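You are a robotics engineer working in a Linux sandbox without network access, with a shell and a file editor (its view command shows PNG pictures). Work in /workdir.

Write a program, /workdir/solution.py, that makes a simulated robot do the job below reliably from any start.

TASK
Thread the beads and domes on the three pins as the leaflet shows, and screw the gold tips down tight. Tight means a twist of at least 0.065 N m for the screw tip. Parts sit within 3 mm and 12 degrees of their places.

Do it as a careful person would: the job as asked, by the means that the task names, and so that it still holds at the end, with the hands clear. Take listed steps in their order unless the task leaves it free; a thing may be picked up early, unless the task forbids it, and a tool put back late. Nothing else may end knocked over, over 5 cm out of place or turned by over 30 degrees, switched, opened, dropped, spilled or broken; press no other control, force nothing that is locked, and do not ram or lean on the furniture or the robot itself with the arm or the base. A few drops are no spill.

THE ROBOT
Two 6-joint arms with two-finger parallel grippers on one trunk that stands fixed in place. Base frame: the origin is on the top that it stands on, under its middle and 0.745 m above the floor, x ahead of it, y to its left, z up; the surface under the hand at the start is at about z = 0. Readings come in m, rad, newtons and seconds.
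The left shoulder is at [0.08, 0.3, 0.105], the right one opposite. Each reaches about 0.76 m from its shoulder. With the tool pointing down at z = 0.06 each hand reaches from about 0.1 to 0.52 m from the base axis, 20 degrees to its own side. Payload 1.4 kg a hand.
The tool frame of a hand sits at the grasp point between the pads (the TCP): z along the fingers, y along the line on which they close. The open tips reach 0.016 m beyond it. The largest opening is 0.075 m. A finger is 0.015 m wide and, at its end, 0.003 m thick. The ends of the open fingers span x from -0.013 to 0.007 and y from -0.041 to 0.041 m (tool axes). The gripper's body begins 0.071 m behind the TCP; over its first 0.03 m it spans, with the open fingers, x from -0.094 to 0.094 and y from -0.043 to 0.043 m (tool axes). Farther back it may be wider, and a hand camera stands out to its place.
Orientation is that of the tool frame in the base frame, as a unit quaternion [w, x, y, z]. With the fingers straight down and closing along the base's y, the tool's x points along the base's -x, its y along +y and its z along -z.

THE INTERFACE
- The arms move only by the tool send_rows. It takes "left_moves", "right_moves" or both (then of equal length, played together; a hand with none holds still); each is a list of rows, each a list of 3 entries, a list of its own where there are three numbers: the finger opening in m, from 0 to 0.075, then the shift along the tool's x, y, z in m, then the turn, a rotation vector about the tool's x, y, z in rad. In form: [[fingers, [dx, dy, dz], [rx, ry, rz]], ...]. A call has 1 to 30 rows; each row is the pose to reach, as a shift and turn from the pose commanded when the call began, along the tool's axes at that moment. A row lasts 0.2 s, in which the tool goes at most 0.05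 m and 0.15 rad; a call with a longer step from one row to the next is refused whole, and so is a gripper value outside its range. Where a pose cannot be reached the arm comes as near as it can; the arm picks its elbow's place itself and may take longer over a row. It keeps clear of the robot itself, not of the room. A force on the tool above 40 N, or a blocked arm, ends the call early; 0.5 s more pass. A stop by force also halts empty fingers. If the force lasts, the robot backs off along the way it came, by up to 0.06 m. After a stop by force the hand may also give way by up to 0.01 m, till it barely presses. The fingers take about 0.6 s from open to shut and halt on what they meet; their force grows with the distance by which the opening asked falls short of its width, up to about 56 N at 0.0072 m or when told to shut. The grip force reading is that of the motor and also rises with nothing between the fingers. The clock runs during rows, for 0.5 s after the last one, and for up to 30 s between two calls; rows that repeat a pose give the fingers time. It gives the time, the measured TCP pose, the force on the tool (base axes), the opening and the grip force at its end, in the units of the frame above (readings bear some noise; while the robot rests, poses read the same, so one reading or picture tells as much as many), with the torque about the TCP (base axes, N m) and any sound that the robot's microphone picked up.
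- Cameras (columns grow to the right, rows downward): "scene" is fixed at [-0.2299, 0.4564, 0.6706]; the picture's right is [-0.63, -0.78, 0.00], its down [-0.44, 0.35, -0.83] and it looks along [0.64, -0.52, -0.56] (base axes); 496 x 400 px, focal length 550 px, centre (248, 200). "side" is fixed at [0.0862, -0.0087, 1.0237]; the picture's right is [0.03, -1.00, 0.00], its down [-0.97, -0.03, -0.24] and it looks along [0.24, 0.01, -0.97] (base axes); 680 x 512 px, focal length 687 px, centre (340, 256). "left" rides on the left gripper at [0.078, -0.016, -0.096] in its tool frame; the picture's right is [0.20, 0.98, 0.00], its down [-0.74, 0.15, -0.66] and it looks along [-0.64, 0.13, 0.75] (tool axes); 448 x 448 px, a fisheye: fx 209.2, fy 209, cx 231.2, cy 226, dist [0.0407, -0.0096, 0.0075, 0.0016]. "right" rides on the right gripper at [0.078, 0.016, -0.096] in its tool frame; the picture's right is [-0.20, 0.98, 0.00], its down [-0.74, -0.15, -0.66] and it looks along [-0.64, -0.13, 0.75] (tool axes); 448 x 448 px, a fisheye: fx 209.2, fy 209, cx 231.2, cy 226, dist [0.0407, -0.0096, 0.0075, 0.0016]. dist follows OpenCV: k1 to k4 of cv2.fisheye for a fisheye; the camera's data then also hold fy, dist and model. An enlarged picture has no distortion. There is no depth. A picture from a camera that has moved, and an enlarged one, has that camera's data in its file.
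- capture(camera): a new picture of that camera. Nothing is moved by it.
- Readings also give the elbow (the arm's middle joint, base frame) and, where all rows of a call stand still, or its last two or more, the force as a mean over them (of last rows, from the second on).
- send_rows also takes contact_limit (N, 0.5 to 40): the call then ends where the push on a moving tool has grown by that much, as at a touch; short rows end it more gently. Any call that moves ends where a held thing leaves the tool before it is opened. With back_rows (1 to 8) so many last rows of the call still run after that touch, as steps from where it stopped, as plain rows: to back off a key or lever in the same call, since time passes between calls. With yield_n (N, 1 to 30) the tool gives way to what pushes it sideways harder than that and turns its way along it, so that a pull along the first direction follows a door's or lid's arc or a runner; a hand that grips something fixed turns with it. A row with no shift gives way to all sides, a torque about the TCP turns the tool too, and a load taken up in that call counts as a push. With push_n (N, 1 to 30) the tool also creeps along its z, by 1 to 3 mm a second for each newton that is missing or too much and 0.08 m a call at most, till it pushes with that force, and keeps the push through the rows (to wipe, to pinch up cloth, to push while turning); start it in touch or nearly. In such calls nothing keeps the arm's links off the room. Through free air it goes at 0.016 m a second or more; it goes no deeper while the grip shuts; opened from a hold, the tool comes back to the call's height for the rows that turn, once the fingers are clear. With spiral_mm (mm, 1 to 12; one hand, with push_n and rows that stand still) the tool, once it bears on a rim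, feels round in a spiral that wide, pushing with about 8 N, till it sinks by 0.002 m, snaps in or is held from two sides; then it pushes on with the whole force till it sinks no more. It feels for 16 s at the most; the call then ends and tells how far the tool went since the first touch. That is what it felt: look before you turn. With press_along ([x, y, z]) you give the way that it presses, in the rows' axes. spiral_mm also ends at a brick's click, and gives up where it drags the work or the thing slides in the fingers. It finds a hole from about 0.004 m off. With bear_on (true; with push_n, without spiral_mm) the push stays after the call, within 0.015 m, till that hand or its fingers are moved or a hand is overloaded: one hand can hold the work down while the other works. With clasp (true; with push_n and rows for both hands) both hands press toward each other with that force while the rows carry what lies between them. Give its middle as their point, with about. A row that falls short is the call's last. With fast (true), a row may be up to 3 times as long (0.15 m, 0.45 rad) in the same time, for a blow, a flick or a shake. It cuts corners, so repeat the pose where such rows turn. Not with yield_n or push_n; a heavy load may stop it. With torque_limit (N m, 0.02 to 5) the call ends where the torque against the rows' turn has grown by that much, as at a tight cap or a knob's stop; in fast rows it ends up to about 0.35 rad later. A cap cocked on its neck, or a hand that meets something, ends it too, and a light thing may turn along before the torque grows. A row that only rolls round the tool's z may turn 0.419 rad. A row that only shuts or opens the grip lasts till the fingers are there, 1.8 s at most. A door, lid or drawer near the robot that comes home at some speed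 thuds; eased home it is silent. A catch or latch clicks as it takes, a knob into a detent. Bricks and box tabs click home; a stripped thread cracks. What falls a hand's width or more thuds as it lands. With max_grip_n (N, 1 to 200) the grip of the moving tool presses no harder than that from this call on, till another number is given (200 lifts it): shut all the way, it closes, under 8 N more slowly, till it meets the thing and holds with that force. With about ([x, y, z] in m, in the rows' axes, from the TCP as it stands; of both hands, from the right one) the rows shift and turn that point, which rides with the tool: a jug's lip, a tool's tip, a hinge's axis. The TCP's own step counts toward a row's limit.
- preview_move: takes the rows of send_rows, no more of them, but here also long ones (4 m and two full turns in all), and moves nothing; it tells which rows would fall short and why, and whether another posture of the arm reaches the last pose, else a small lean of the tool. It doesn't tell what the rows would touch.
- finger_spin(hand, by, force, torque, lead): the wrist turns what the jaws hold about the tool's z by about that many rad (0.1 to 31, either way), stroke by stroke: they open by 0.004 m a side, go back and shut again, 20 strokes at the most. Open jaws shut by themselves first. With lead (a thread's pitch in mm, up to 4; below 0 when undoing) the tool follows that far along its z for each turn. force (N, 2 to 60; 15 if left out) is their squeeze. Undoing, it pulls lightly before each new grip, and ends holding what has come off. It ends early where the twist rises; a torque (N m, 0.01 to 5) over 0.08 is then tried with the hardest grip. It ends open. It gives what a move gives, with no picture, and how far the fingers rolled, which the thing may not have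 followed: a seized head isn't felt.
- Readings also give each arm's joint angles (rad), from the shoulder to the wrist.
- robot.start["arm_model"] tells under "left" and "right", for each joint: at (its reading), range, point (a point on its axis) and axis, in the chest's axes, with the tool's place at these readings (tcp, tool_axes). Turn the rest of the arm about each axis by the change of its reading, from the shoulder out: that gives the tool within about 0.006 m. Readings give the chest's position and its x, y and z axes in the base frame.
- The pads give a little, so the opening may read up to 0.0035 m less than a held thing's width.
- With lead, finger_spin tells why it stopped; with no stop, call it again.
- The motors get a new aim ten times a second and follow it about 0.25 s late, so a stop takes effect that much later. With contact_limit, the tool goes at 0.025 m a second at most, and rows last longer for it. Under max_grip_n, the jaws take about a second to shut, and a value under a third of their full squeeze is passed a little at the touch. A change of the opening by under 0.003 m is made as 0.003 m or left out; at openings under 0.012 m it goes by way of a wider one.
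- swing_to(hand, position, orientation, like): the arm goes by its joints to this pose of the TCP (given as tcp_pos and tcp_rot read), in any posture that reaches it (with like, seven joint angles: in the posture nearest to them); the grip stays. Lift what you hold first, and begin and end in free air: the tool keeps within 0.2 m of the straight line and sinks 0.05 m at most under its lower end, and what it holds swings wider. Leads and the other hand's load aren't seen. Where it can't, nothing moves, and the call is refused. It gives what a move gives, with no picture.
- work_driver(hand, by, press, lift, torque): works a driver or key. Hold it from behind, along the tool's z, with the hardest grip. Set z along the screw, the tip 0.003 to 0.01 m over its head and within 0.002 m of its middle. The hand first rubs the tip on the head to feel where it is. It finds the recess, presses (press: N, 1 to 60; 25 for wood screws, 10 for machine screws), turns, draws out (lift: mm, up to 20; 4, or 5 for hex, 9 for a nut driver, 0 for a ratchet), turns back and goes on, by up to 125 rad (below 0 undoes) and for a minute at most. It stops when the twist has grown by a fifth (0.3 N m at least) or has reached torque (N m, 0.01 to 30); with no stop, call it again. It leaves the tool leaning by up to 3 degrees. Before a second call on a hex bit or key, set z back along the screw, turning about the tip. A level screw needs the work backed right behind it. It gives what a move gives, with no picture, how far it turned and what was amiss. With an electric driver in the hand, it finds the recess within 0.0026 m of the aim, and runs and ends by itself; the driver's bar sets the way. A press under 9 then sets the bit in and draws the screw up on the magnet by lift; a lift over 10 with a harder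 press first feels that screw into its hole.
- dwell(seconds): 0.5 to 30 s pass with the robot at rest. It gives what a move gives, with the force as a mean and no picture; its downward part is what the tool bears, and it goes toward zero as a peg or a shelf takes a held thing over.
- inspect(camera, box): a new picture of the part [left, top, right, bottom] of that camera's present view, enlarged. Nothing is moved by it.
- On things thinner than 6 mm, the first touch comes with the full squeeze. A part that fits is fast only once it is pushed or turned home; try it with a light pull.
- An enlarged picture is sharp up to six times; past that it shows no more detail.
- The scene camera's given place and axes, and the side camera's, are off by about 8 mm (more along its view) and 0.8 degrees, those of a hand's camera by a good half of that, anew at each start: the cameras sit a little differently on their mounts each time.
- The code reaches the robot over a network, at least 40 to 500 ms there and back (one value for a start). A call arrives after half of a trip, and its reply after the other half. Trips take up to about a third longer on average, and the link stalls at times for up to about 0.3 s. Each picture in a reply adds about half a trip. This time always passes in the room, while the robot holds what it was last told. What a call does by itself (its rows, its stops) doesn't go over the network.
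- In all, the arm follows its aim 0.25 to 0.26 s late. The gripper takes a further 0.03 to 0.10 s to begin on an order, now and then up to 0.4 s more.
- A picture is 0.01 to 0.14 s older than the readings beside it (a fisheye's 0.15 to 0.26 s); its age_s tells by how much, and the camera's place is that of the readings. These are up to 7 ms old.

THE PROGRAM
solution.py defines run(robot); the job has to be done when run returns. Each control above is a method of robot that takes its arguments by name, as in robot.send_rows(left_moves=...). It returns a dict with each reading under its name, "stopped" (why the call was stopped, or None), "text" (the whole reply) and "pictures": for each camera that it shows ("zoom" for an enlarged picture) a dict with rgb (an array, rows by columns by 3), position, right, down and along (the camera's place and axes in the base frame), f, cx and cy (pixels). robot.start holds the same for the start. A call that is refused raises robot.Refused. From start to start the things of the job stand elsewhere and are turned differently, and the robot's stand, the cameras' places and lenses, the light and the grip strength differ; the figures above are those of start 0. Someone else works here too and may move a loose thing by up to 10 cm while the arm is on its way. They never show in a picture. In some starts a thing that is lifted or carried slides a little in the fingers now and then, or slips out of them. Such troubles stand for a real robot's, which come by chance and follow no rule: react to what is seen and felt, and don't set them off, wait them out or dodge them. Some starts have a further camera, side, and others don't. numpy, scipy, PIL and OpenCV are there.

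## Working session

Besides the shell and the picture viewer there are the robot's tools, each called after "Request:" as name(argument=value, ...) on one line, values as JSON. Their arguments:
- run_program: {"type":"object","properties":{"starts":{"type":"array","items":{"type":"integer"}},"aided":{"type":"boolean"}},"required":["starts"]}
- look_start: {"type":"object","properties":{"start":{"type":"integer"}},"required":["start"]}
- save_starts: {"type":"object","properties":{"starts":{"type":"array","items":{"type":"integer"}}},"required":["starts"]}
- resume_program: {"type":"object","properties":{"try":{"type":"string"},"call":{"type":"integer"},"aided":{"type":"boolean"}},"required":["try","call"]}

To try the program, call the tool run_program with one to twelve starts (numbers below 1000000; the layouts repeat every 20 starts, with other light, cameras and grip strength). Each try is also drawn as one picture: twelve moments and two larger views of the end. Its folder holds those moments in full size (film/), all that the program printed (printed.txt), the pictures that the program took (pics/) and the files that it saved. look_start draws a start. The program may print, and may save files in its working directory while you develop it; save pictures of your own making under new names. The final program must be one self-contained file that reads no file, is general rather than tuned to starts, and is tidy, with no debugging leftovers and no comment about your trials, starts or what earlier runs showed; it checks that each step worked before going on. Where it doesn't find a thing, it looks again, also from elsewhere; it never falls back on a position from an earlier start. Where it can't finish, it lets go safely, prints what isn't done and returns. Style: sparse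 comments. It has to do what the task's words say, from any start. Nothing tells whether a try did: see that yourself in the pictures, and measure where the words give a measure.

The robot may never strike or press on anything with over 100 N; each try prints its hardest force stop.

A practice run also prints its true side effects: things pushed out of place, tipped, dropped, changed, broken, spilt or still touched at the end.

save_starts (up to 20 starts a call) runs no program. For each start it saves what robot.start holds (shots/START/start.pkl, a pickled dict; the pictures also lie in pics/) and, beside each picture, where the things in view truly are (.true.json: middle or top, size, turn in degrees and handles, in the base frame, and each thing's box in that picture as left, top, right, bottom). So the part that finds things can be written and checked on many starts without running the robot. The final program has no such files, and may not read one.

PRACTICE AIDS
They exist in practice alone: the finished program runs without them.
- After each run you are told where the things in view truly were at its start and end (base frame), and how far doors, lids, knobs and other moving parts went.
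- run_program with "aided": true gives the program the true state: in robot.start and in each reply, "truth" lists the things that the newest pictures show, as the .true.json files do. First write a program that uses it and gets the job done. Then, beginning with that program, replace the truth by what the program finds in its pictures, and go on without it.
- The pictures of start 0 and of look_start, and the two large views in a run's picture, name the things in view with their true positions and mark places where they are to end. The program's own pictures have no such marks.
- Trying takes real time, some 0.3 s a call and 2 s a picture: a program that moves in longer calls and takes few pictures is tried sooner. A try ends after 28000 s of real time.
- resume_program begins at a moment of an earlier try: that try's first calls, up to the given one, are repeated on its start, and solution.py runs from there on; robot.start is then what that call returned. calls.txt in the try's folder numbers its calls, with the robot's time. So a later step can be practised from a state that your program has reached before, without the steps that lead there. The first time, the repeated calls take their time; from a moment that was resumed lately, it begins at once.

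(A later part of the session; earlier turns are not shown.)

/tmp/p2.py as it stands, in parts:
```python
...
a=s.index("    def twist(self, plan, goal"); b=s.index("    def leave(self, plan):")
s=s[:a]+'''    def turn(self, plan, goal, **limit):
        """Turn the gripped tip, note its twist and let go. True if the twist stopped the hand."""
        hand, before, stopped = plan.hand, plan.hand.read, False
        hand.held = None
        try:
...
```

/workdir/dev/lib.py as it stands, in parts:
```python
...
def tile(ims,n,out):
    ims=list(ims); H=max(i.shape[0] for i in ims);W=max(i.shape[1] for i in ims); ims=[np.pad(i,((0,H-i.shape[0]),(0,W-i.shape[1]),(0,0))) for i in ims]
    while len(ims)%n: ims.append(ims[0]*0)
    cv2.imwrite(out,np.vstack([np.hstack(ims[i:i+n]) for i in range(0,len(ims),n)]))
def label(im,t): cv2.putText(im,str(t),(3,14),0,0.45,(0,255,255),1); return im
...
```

View /workdir/runs/031_start878611/film.png

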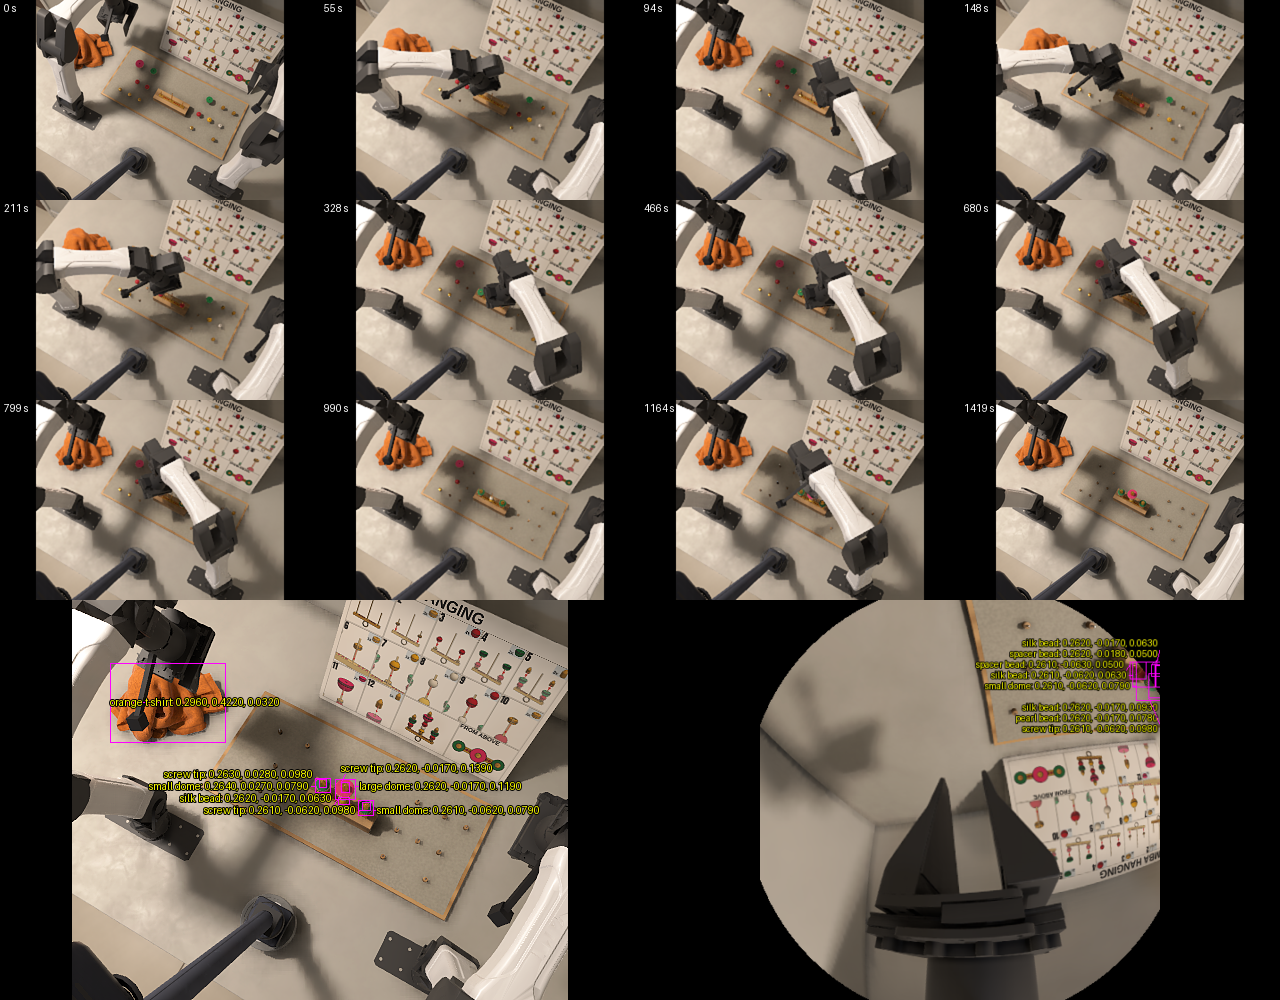

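Request:
run_program(starts=[55898,771714,160125,60808,234979,191715,595036,58721])

```text
start 55898: the program ran to its end; ended at 1489 s after 653 calls; force stops 0; side effects: none; picture: runs/032_start55898/film.png
truly, at the start (base frame, m): spacer bead middle [0.269, 0.051, 0.023], turned -89.0 degrees; silk bead middle [0.329, 0.052, 0.028], turned -89.0 degrees; small dome middle [0.399, 0.064, 0.027], turned -89.0 degrees; spacer bead middle [0.268, 0.096, 0.023], turned -89.0 degrees; silk bead middle [0.328, 0.097, 0.028], turned -89.0 degrees; small dome middle [0.405, -0.186, 0.027], turned -89.0 degrees; spacer bead middle [0.267, 0.141, 0.023], turned -89.0 degrees; silk bead middle [0.335, -0.222, 0.028], turned -89.0 degrees; pearl bead middle [0.336, -0.267, 0.026], turned -89.0 degrees; silk bead middle [0.334, -0.177, 0.028], turned -89.0 degrees; spacer bead middle [0.274, -0.179, 0.023], turned -89.0 degrees; large dome middle [0.398, 0.129, 0.028], turned -89.0 degrees; screw tip middle [0.406, -0.246, 0.03], turned -89.0 degrees; screw tip middle [0.407, -0.291, 0.03], turned -89.0 degrees; screw tip middle [0.276, -0.269, 0.03], turned -89.0 degrees; orange t-shirt middle [0.335, 0.377, 0.032], its own corners (two of the hem, then the upper outer ends) [[0.256, 0.371, 0.001], [0.328, 0.381, 0.001], [0.386, 0.279, 0.001], [0.279, 0.453, 0.001]], the middle of its top edge [0.419, 0.356, 0.005], 20% lying open
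truly, at the end (base frame, m): spacer bead middle [0.322, -0.018, 0.05], turned 136.0 degrees; silk bead middle [0.322, -0.018, 0.063], turned -104.0 degrees; small dome middle [0.321, -0.018, 0.079], turned -147.0 degrees; spacer bead middle [0.322, -0.063, 0.05], turned -61.0 degrees; silk bead middle [0.322, -0.063, 0.093], turned -80.0 degrees; small dome middle [0.323, -0.108, 0.079], turned -26.0 degrees; spacer bead middle [0.322, -0.063, 0.105], turned -64.0 degrees; silk bead middle [0.322, -0.063, 0.063], turned -54.0 degrees; pearl bead middle [0.322, -0.063, 0.078], turned -29.0 degrees; silk bead middle [0.323, -0.109, 0.063], turned 74.0 degrees; spacer bead middle [0.323, -0.109, 0.05], turned -21.0 degrees; large dome middle [0.322, -0.063, 0.119], turned -178.0 degrees; screw tip middle [0.321, -0.018, 0.098], turned -78.0 degrees; screw tip middle [0.322, -0.063, 0.139], turned -98.0 degrees; screw tip middle [0.323, -0.108, 0.098], turned -67.0 degrees; orange t-shirt middle [0.335, 0.377, 0.032], its own corners (two of the hem, then the upper outer ends) [[0.256, 0.371, 0.001], [0.328, 0.381, 0.001], [0.386, 0.279, 0.001], [0.279, 0.453, 0.001]], the middle of its top edge [0.419, 0.356, 0.005], 20% lying open

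start 771714: the program ran to its end; ended at 1296 s after 714 calls; force stops 0; side effects: none; picture: runs/032_start771714/film.png
truly, at the start (base frame, m): spacer bead middle [0.21, 0.083, 0.023], turned -86.0 degrees; silk bead middle [0.27, 0.087, 0.028], turned -86.0 degrees; small dome middle [0.339, 0.102, 0.027], turned -86.0 degrees; spacer bead middle [0.207, 0.128, 0.023], turned -86.0 degrees; silk bead middle [0.267, 0.132, 0.028], turned -86.0 degrees; small dome middle [0.357, -0.147, 0.027], turned -86.0 degrees; spacer bead middle [0.204, 0.173, 0.023], turned -86.0 degrees; silk bead middle [0.289, -0.187, 0.028], turned -86.0 degrees; pearl bead middle [0.292, -0.232, 0.026], turned -86.0 degrees; silk bead middle [0.286, -0.142, 0.028], turned -86.0 degrees; spacer bead middle [0.226, -0.146, 0.023], turned -86.0 degrees; large dome middle [0.335, 0.167, 0.028], turned -86.0 degrees; screw tip middle [0.361, -0.207, 0.03], turned -86.0 degrees; screw tip middle [0.364, -0.252, 0.03], turned -86.0 degrees; screw tip middle [0.232, -0.236, 0.03], turned -86.0 degrees; orange t-shirt middle [0.261, 0.412, 0.032], its own corners (two of the hem, then the upper outer ends) [[0.182, 0.402, 0.001], [0.254, 0.415, 0.001], [0.317, 0.317, 0.001], [0.201, 0.485, 0.001]], the middle of its top edge [0.346, 0.395, 0.005], 20% lying open
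truly, at the end (base frame, m): spacer bead middle [0.265, 0.016, 0.05], turned 57.0 degrees; silk bead middle [0.265, 0.016, 0.063], turned 120.0 degrees; small dome middle [0.265, 0.017, 0.079], turned 19.0 degrees; spacer bead middle [0.268, -0.028, 0.05], turned -89.0 degrees; silk bead middle [0.268, -0.028, 0.093], turned -85.0 degrees; small dome middle [0.271, -0.073, 0.079], turned -62.0 degrees; spacer bead middle [0.268, -0.028, 0.105], turned -100.0 degrees; silk bead middle [0.269, -0.028, 0.063], turned -52.0 degrees; pearl bead middle [0.269, -0.028, 0.078], turned -41.0 degrees; silk bead middle [0.271, -0.073, 0.063], turned -71.0 degrees; spacer bead middle [0.271, -0.073, 0.05], turned -58.0 degrees; large dome middle [0.268, -0.027, 0.119], turned 128.0 degrees; screw tip middle [0.271, -0.073, 0.098], turned -76.0 degrees; screw tip middle [0.268, -0.028, 0.139], turned -82.0 degrees; screw tip middle [0.265, 0.017, 0.098], turned -32.0 degrees; orange t-shirt middle [0.261, 0.412, 0.032], its own corners (two of the hem, then the upper outer ends) [[0.182, 0.402, 0.001], [0.254, 0.415, 0.001], [0.317, 0.317, 0.001], [0.201, 0.485, 0.001]], the middle of its top edge [0.346, 0.395, 0.005], 20% lying open

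start 160125: the program ran to its end; ended at 1586 s after 679 calls; force stops 0; side effects: none; picture: runs/032_start160125/film.png
truly, at the start (base frame, m): spacer bead middle [0.237, 0.154, 0.023], turned -93.0 degrees; silk bead middle [0.297, 0.151, 0.028], turned -93.0 degrees; small dome middle [0.367, 0.158, 0.027], turned -93.0 degrees; spacer bead middle [0.239, 0.199, 0.023], turned -93.0 degrees; silk bead middle [0.299, 0.196, 0.028], turned -93.0 degrees; small dome middle [0.356, -0.092, 0.027], turned -93.0 degrees; spacer bead middle [0.241, 0.244, 0.023], turned -93.0 degrees; silk bead middle [0.284, -0.124, 0.028], turned -93.0 degrees; pearl bead middle [0.282, -0.169, 0.026], turned -93.0 degrees; silk bead middle [0.287, -0.079, 0.028], turned -93.0 degrees; spacer bead middle [0.227, -0.076, 0.023], turned -93.0 degrees; large dome middle [0.37, 0.223, 0.028], turned -93.0 degrees; screw tip middle [0.353, -0.152, 0.03], turned -93.0 degrees; screw tip middle [0.351, -0.197, 0.03], turned -93.0 degrees; screw tip middle [0.222, -0.166, 0.03], turned -93.0 degrees; orange t-shirt middle [0.325, 0.474, 0.032], its own corners (two of the hem, then the upper outer ends) [[0.246, 0.474, 0.001], [0.318, 0.478, 0.001], [0.369, 0.374, 0.001], [0.274, 0.554, 0.001]], the middle of its top edge [0.407, 0.448, 0.005], 20% lying open
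truly, at the end (base frame, m): spacer bead middle [0.285, 0.082, 0.05], turned 152.0 degrees; silk bead middle [0.285, 0.082, 0.063], turned -101.0 degrees; small dome middle [0.284, 0.082, 0.079], turned 1.0 degrees; spacer bead middle [0.282, 0.037, 0.05], turned -65.0 degrees; silk bead middle [0.282, 0.036, 0.093], turned -93.0 degrees; small dome middle [0.279, -0.008, 0.079], turned -67.0 degrees; spacer bead middle [0.282, 0.037, 0.105], turned -150.0 degrees; silk bead middle [0.282, 0.037, 0.063], turned -71.0 degrees; pearl bead middle [0.282, 0.037, 0.078], turned -51.0 degrees; silk bead middle [0.28, -0.008, 0.063], turned -147.0 degrees; spacer bead middle [0.28, -0.008, 0.05], turned 107.0 degrees; large dome middle [0.282, 0.037, 0.119], turned 164.0 degrees; screw tip middle [0.284, 0.082, 0.098], turned -72.0 degrees; screw tip middle [0.282, 0.037, 0.139], turned -108.0 degrees; screw tip middle [0.279, -0.008, 0.098], turned -68.0 degrees; orange t-shirt middle [0.325, 0.474, 0.032], its own corners (two of the hem, then the upper outer ends) [[0.246, 0.474, 0.001], [0.318, 0.478, 0.001], [0.369, 0.374, 0.001], [0.274, 0.554, 0.001]], the middle of its top edge [0.407, 0.448, 0.005], 20% lying open

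start 60808: the program ran to its end; ended at 1394 s after 659 calls; force stops 0; side effects: none; picture: runs/032_start60808/film.png
truly, at the start (base frame, m): spacer bead middle [0.191, 0.069, 0.023], turned -90.0 degrees; silk bead middle [0.251, 0.069, 0.028], turned -90.0 degrees; small dome middle [0.321, 0.079, 0.027], turned -90.0 degrees; spacer bead middle [0.191, 0.114, 0.023], turned -90.0 degrees; silk bead middle [0.251, 0.114, 0.028], turned -90.0 degrees; small dome middle [0.321, -0.171, 0.027], turned -90.0 degrees; spacer bead middle [0.19, 0.159, 0.023], turned -90.0 degrees; silk bead middle [0.251, -0.206, 0.028], turned -90.0 degrees; pearl bead middle [0.252, -0.251, 0.026], turned -90.0 degrees; silk bead middle [0.251, -0.161, 0.028], turned -90.0 degrees; spacer bead middle [0.191, -0.161, 0.023], turned -90.0 degrees; large dome middle [0.32, 0.144, 0.028], turned -90.0 degrees; screw tip middle [0.322, -0.231, 0.03], turned -90.0 degrees; screw tip middle [0.322, -0.276, 0.03], turned -90.0 degrees; screw tip middle [0.192, -0.251, 0.03], turned -90.0 degrees; orange t-shirt middle [0.263, 0.394, 0.032], its own corners (two of the hem, then the upper outer ends) [[0.184, 0.389, 0.001], [0.256, 0.397, 0.001], [0.312, 0.295, 0.001], [0.208, 0.47, 0.001]], the middle of its top edge [0.347, 0.371, 0.005], 20% lying open
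truly, at the end (base frame, m): spacer bead middle [0.242, -0.001, 0.05], turned -14.0 degrees; silk bead middle [0.242, -0.001, 0.063], turned 81.0 degrees; small dome middle [0.242, -0.001, 0.079], turned -128.0 degrees; spacer bead middle [0.241, -0.046, 0.05], turned -110.0 degrees; silk bead middle [0.241, -0.046, 0.093], turned -100.0 degrees; small dome middle [0.241, -0.091, 0.079], turned -72.0 degrees; spacer bead middle [0.241, -0.046, 0.105], turned -141.0 degrees; silk bead middle [0.242, -0.046, 0.063], turned -10.0 degrees; pearl bead middle [0.241, -0.046, 0.078], turned 68.0 degrees; silk bead middle [0.241, -0.091, 0.063], turned -66.0 degrees; spacer bead middle [0.241, -0.091, 0.05], turned -48.0 degrees; large dome middle [0.241, -0.046, 0.119], turned 63.0 degrees; screw tip middle [0.241, -0.091, 0.098], turned -76.0 degrees; screw tip middle [0.241, -0.046, 0.139], turned -82.0 degrees; screw tip middle [0.241, -0.001, 0.098], turned -10.0 degrees; orange t-shirt middle [0.263, 0.394, 0.032], its own corners (two of the hem, then the upper outer ends) [[0.184, 0.389, 0.001], [0.256, 0.397, 0.001], [0.312, 0.295, 0.001], [0.208, 0.47, 0.001]], the middle of its top edge [0.347, 0.371, 0.005], 20% lying open

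start 234979: the program ran to its end; ended at 1463 s after 806 calls; force stops 0; side effects: none; picture: runs/032_start234979/film.png
truly, at the start (base frame, m): spacer bead middle [0.277, 0.134, 0.023], turned -84.0 degrees; silk bead middle [0.337, 0.14, 0.028], turned -84.0 degrees; small dome middle [0.406, 0.157, 0.027], turned -84.0 degrees; spacer bead middle [0.273, 0.178, 0.023], turned -84.0 degrees; silk bead middle [0.332, 0.184, 0.028], turned -84.0 degrees; small dome middle [0.43, -0.092, 0.027], turned -84.0 degrees; spacer bead middle [0.268, 0.223, 0.023], turned -84.0 degrees; silk bead middle [0.364, -0.134, 0.028], turned -84.0 degrees; pearl bead middle [0.369, -0.179, 0.026], turned -84.0 degrees; silk bead middle [0.36, -0.089, 0.028], turned -84.0 degrees; spacer bead middle [0.3, -0.095, 0.023], turned -84.0 degrees; large dome middle [0.399, 0.221, 0.028], turned -84.0 degrees; screw tip middle [0.436, -0.152, 0.03], turned -84.0 degrees; screw tip middle [0.441, -0.197, 0.03], turned -84.0 degrees; screw tip middle [0.309, -0.185, 0.03], turned -84.0 degrees; orange t-shirt middle [0.318, 0.464, 0.032], its own corners (two of the hem, then the upper outer ends) [[0.239, 0.451, 0.001], [0.311, 0.467, 0.001], [0.376, 0.37, 0.001], [0.256, 0.535, 0.001]], the middle of its top edge [0.403, 0.449, 0.005], 20% lying open
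truly, at the end (base frame, m): spacer bead middle [0.334, 0.068, 0.05], turned 116.0 degrees; silk bead middle [0.334, 0.068, 0.063], turned -140.0 degrees; small dome middle [0.334, 0.069, 0.079], turned -121.0 degrees; spacer bead middle [0.338, 0.024, 0.05], turned -99.0 degrees; silk bead middle [0.339, 0.023, 0.093], turned -102.0 degrees; small dome middle [0.343, -0.021, 0.079], turned 135.0 degrees; spacer bead middle [0.339, 0.023, 0.105], turned -119.0 degrees; silk bead middle [0.339, 0.023, 0.063], turned -76.0 degrees; pearl bead middle [0.339, 0.023, 0.078], turned -53.0 degrees; silk bead middle [0.343, -0.021, 0.063], turned 7.0 degrees; spacer bead middle [0.343, -0.022, 0.05], turned -41.0 degrees; large dome middle [0.339, 0.024, 0.119], turned 66.0 degrees; screw tip middle [0.334, 0.068, 0.098], turned -80.0 degrees; screw tip middle [0.338, 0.024, 0.139], turned -104.0 degrees; screw tip middle [0.343, -0.021, 0.098], turned -85.0 degrees; orange t-shirt middle [0.318, 0.464, 0.032], its own corners (two of the hem, then the upper outer ends) [[0.239, 0.451, 0.001], [0.311, 0.467, 0.001], [0.376, 0.37, 0.001], [0.256, 0.535, 0.001]], the middle of its top edge [0.403, 0.449, 0.005], 20% lying open

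start 191715: the program ran to its end; ended at 1582 s after 747 calls; force stops 0; side effects: none; picture: runs/032_start191715/film.png
truly, at the start (base frame, m): spacer bead middle [0.238, 0.081, 0.023], turned -88.0 degrees; silk bead middle [0.298, 0.083, 0.028], turned -88.0 degrees; small dome middle [0.368, 0.095, 0.027], turned -88.0 degrees; spacer bead middle [0.237, 0.126, 0.023], turned -88.0 degrees; silk bead middle [0.296, 0.128, 0.028], turned -88.0 degrees; small dome middle [0.375, -0.155, 0.027], turned -88.0 degrees; spacer bead middle [0.235, 0.171, 0.023], turned -88.0 degrees; silk bead middle [0.306, -0.192, 0.028], turned -88.0 degrees; pearl bead middle [0.308, -0.237, 0.026], turned -88.0 degrees; silk bead middle [0.305, -0.147, 0.028], turned -88.0 degrees; spacer bead middle [0.245, -0.149, 0.023], turned -88.0 degrees; large dome middle [0.366, 0.16, 0.028], turned -88.0 degrees; screw tip middle [0.377, -0.215, 0.03], turned -88.0 degrees; screw tip middle [0.378, -0.26, 0.03], turned -88.0 degrees; screw tip middle [0.248, -0.239, 0.03], turned -88.0 degrees; orange t-shirt middle [0.301, 0.407, 0.032], its own corners (two of the hem, then the upper outer ends) [[0.222, 0.401, 0.001], [0.294, 0.411, 0.001], [0.353, 0.31, 0.001], [0.244, 0.483, 0.001]], the middle of its top edge [0.385, 0.387, 0.005], 20% lying open
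truly, at the end (base frame, m): spacer bead middle [0.291, 0.014, 0.05], turned -9.0 degrees; silk bead middle [0.291, 0.014, 0.063], turned 30.0 degrees; small dome middle [0.29, 0.014, 0.079], turned 172.0 degrees; spacer bead middle [0.292, -0.032, 0.05], turned -101.0 degrees; silk bead middle [0.291, -0.032, 0.093], turned -87.0 degrees; small dome middle [0.292, -0.077, 0.079], turned -54.0 degrees; spacer bead middle [0.292, -0.032, 0.105], turned -113.0 degrees; silk bead middle [0.291, -0.032, 0.063], turned -57.0 degrees; pearl bead middle [0.291, -0.032, 0.078], turned -20.0 degrees; silk bead middle [0.292, -0.077, 0.063], turned -64.0 degrees; spacer bead middle [0.292, -0.077, 0.05], turned -79.0 degrees; large dome middle [0.291, -0.031, 0.119], turned 142.0 degrees; screw tip middle [0.292, -0.077, 0.098], turned -75.0 degrees; screw tip middle [0.291, -0.032, 0.139], turned -100.0 degrees; screw tip middle [0.29, 0.013, 0.098], turned -30.0 degrees; orange t-shirt middle [0.301, 0.407, 0.032], its own corners (two of the hem, then the upper outer ends) [[0.222, 0.401, 0.001], [0.294, 0.411, 0.001], [0.353, 0.31, 0.001], [0.244, 0.483, 0.001]], the middle of its top edge [0.385, 0.387, 0.005], 20% lying open

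start 595036: the program ran to its end; ended at 1483 s after 676 calls; force stops 0; side effects: none; picture: runs/032_start595036/film.png
truly, at the start (base frame, m): spacer bead middle [0.24, 0.095, 0.023], turned -84.0 degrees; silk bead middle [0.299, 0.101, 0.028], turned -84.0 degrees; small dome middle [0.368, 0.118, 0.027], turned -84.0 degrees; spacer bead middle [0.235, 0.14, 0.023], turned -84.0 degrees; silk bead middle [0.295, 0.146, 0.028], turned -84.0 degrees; small dome middle [0.393, -0.131, 0.027], turned -84.0 degrees; spacer bead middle [0.231, 0.184, 0.023], turned -84.0 degrees; silk bead middle [0.327, -0.173, 0.028], turned -84.0 degrees; pearl bead middle [0.331, -0.218, 0.026], turned -84.0 degrees; silk bead middle [0.322, -0.128, 0.028], turned -84.0 degrees; spacer bead middle [0.262, -0.134, 0.023], turned -84.0 degrees; large dome middle [0.362, 0.182, 0.028], turned -84.0 degrees; screw tip middle [0.399, -0.191, 0.03], turned -84.0 degrees; screw tip middle [0.403, -0.236, 0.03], turned -84.0 degrees; screw tip middle [0.271, -0.224, 0.03], turned -84.0 degrees; orange t-shirt middle [0.28, 0.425, 0.032], its own corners (two of the hem, then the upper outer ends) [[0.202, 0.412, 0.001], [0.273, 0.428, 0.001], [0.339, 0.332, 0.001], [0.218, 0.496, 0.001]], the middle of its top edge [0.366, 0.411, 0.005], 20% lying open
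truly, at the end (base frame, m): spacer bead middle [0.297, 0.03, 0.05], turned -25.0 degrees; silk bead middle [0.297, 0.03, 0.063], turned 0.0 degrees; small dome middle [0.297, 0.03, 0.079], turned 96.0 degrees; spacer bead middle [0.301, -0.014, 0.05], turned -93.0 degrees; silk bead middle [0.301, -0.014, 0.093], turned -129.0 degrees; small dome middle [0.305, -0.059, 0.079], turned 57.0 degrees; spacer bead middle [0.301, -0.015, 0.105], turned -115.0 degrees; silk bead middle [0.301, -0.014, 0.063], turned -59.0 degrees; pearl bead middle [0.301, -0.015, 0.078], turned -42.0 degrees; silk bead middle [0.305, -0.059, 0.063], turned -18.0 degrees; spacer bead middle [0.305, -0.059, 0.05], turned -42.0 degrees; large dome middle [0.301, -0.014, 0.119], turned 7.0 degrees; screw tip middle [0.297, 0.03, 0.098], turned -64.0 degrees; screw tip middle [0.301, -0.014, 0.139], turned -87.0 degrees; screw tip middle [0.305, -0.059, 0.098], turned -77.0 degrees; orange t-shirt middle [0.28, 0.425, 0.032], its own corners (two of the hem, then the upper outer ends) [[0.202, 0.412, 0.001], [0.273, 0.428, 0.001], [0.339, 0.332, 0.001], [0.218, 0.496, 0.001]], the middle of its top edge [0.366, 0.411, 0.005], 20% lying open

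start 58721: the program ran to its end; ended at 1427 s after 678 calls; force stops 0; side effects: none; picture: runs/032_start58721/film.png
truly, at the start (base frame, m): spacer bead middle [0.281, 0.113, 0.023], turned -85.0 degrees; silk bead middle [0.341, 0.119, 0.028], turned -85.0 degrees; small dome middle [0.409, 0.135, 0.027], turned -85.0 degrees; spacer bead middle [0.277, 0.158, 0.023], turned -85.0 degrees; silk bead middle [0.336, 0.163, 0.028], turned -85.0 degrees; small dome middle [0.433, -0.114, 0.027], turned -85.0 degrees; spacer bead middle [0.273, 0.203, 0.023], turned -85.0 degrees; silk bead middle [0.366, -0.155, 0.028], turned -85.0 degrees; pearl bead middle [0.37, -0.2, 0.026], turned -85.0 degrees; silk bead middle [0.362, -0.11, 0.028], turned -85.0 degrees; spacer bead middle [0.302, -0.116, 0.023], turned -85.0 degrees; large dome middle [0.403, 0.2, 0.028], turned -85.0 degrees; screw tip middle [0.438, -0.174, 0.03], turned -85.0 degrees; screw tip middle [0.442, -0.218, 0.03], turned -85.0 degrees; screw tip middle [0.311, -0.206, 0.03], turned -85.0 degrees; orange t-shirt middle [0.323, 0.443, 0.032], its own corners (two of the hem, then the upper outer ends) [[0.245, 0.431, 0.001], [0.316, 0.446, 0.001], [0.382, 0.349, 0.001], [0.262, 0.514, 0.001]], the middle of its top edge [0.409, 0.428, 0.005], 20% lying open
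truly, at the end (base frame, m): spacer bead middle [0.338, 0.047, 0.05], turned -178.0 degrees; silk bead middle [0.338, 0.047, 0.063], turned -43.0 degrees; small dome middle [0.338, 0.047, 0.079], turned -162.0 degrees; spacer bead middle [0.341, 0.003, 0.05], turned -95.0 degrees; silk bead middle [0.342, 0.002, 0.093], turned -81.0 degrees; small dome middle [0.346, -0.042, 0.079], turned -24.0 degrees; spacer bead middle [0.342, 0.002, 0.105], turned -54.0 degrees; silk bead middle [0.342, 0.003, 0.063], turned -55.0 degrees; pearl bead middle [0.342, 0.002, 0.078], turned -44.0 degrees; silk bead middle [0.346, -0.042, 0.063], turned -148.0 degrees; spacer bead middle [0.346, -0.042, 0.05], turned 112.0 degrees; large dome middle [0.342, 0.003, 0.119], turned 23.0 degrees; screw tip middle [0.338, 0.047, 0.098], turned -76.0 degrees; screw tip middle [0.342, 0.003, 0.139], turned -115.0 degrees; screw tip middle [0.346, -0.042, 0.098], turned -90.0 degrees; orange t-shirt middle [0.323, 0.443, 0.032], its own corners (two of the hem, then the upper outer ends) [[0.245, 0.431, 0.001], [0.316, 0.446, 0.001], [0.382, 0.349, 0.001], [0.262, 0.514, 0.001]], the middle of its top edge [0.409, 0.428, 0.005], 20% lying open
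```

```bash
cd /workdir; cmp solution.py old/clean_v5.py && cmp solution.py runs/032_start58721/solution.py && echo same; for r in runs/032_*; do echo "$r: [$(cat $r/printed.txt 2>/dev/null)]"; done; rm -f viz/a.png; python3 - <<'E'
exec(open('/workdir/dev/lib.py').read())
ims=[]
for run in sorted(glob.glob('runs/03[12]_*')):
    f=max(glob.glob(run+'/pics/*_zoom.png'),key=lambda f:int(os.path.basename(f).split('_')[0]))
    ims.append(label(cv2.resize(cv2.imread(f)[::-1,::-1],(300,300),interpolation=cv2.INTER_AREA),run[14:]))
tile(ims,5,'viz/a.png'); print(len(ims))
E
```

```text
same
runs/032_start160125: []
runs/032_start191715: []
runs/032_start234979: []
runs/032_start55898: []
runs/032_start58721: []
runs/032_start595036: []
runs/032_start60808: []
runs/032_start771714: []
20
```

View /workdir/viz/a.png

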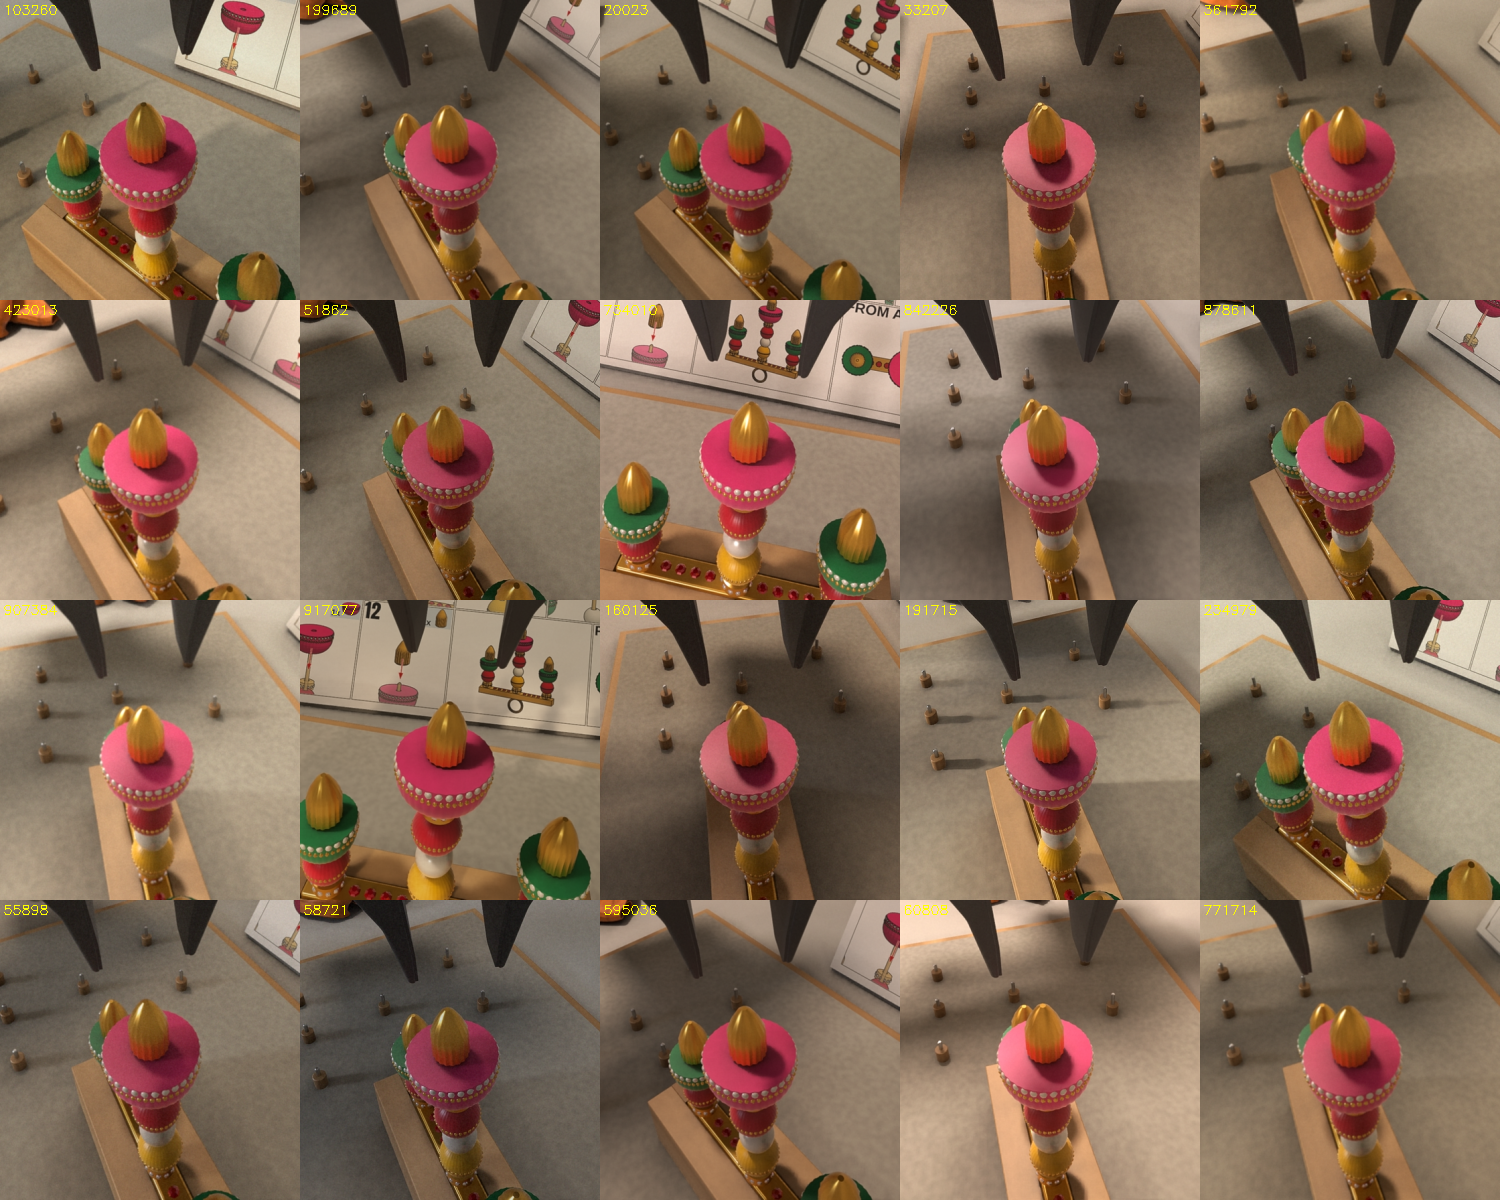

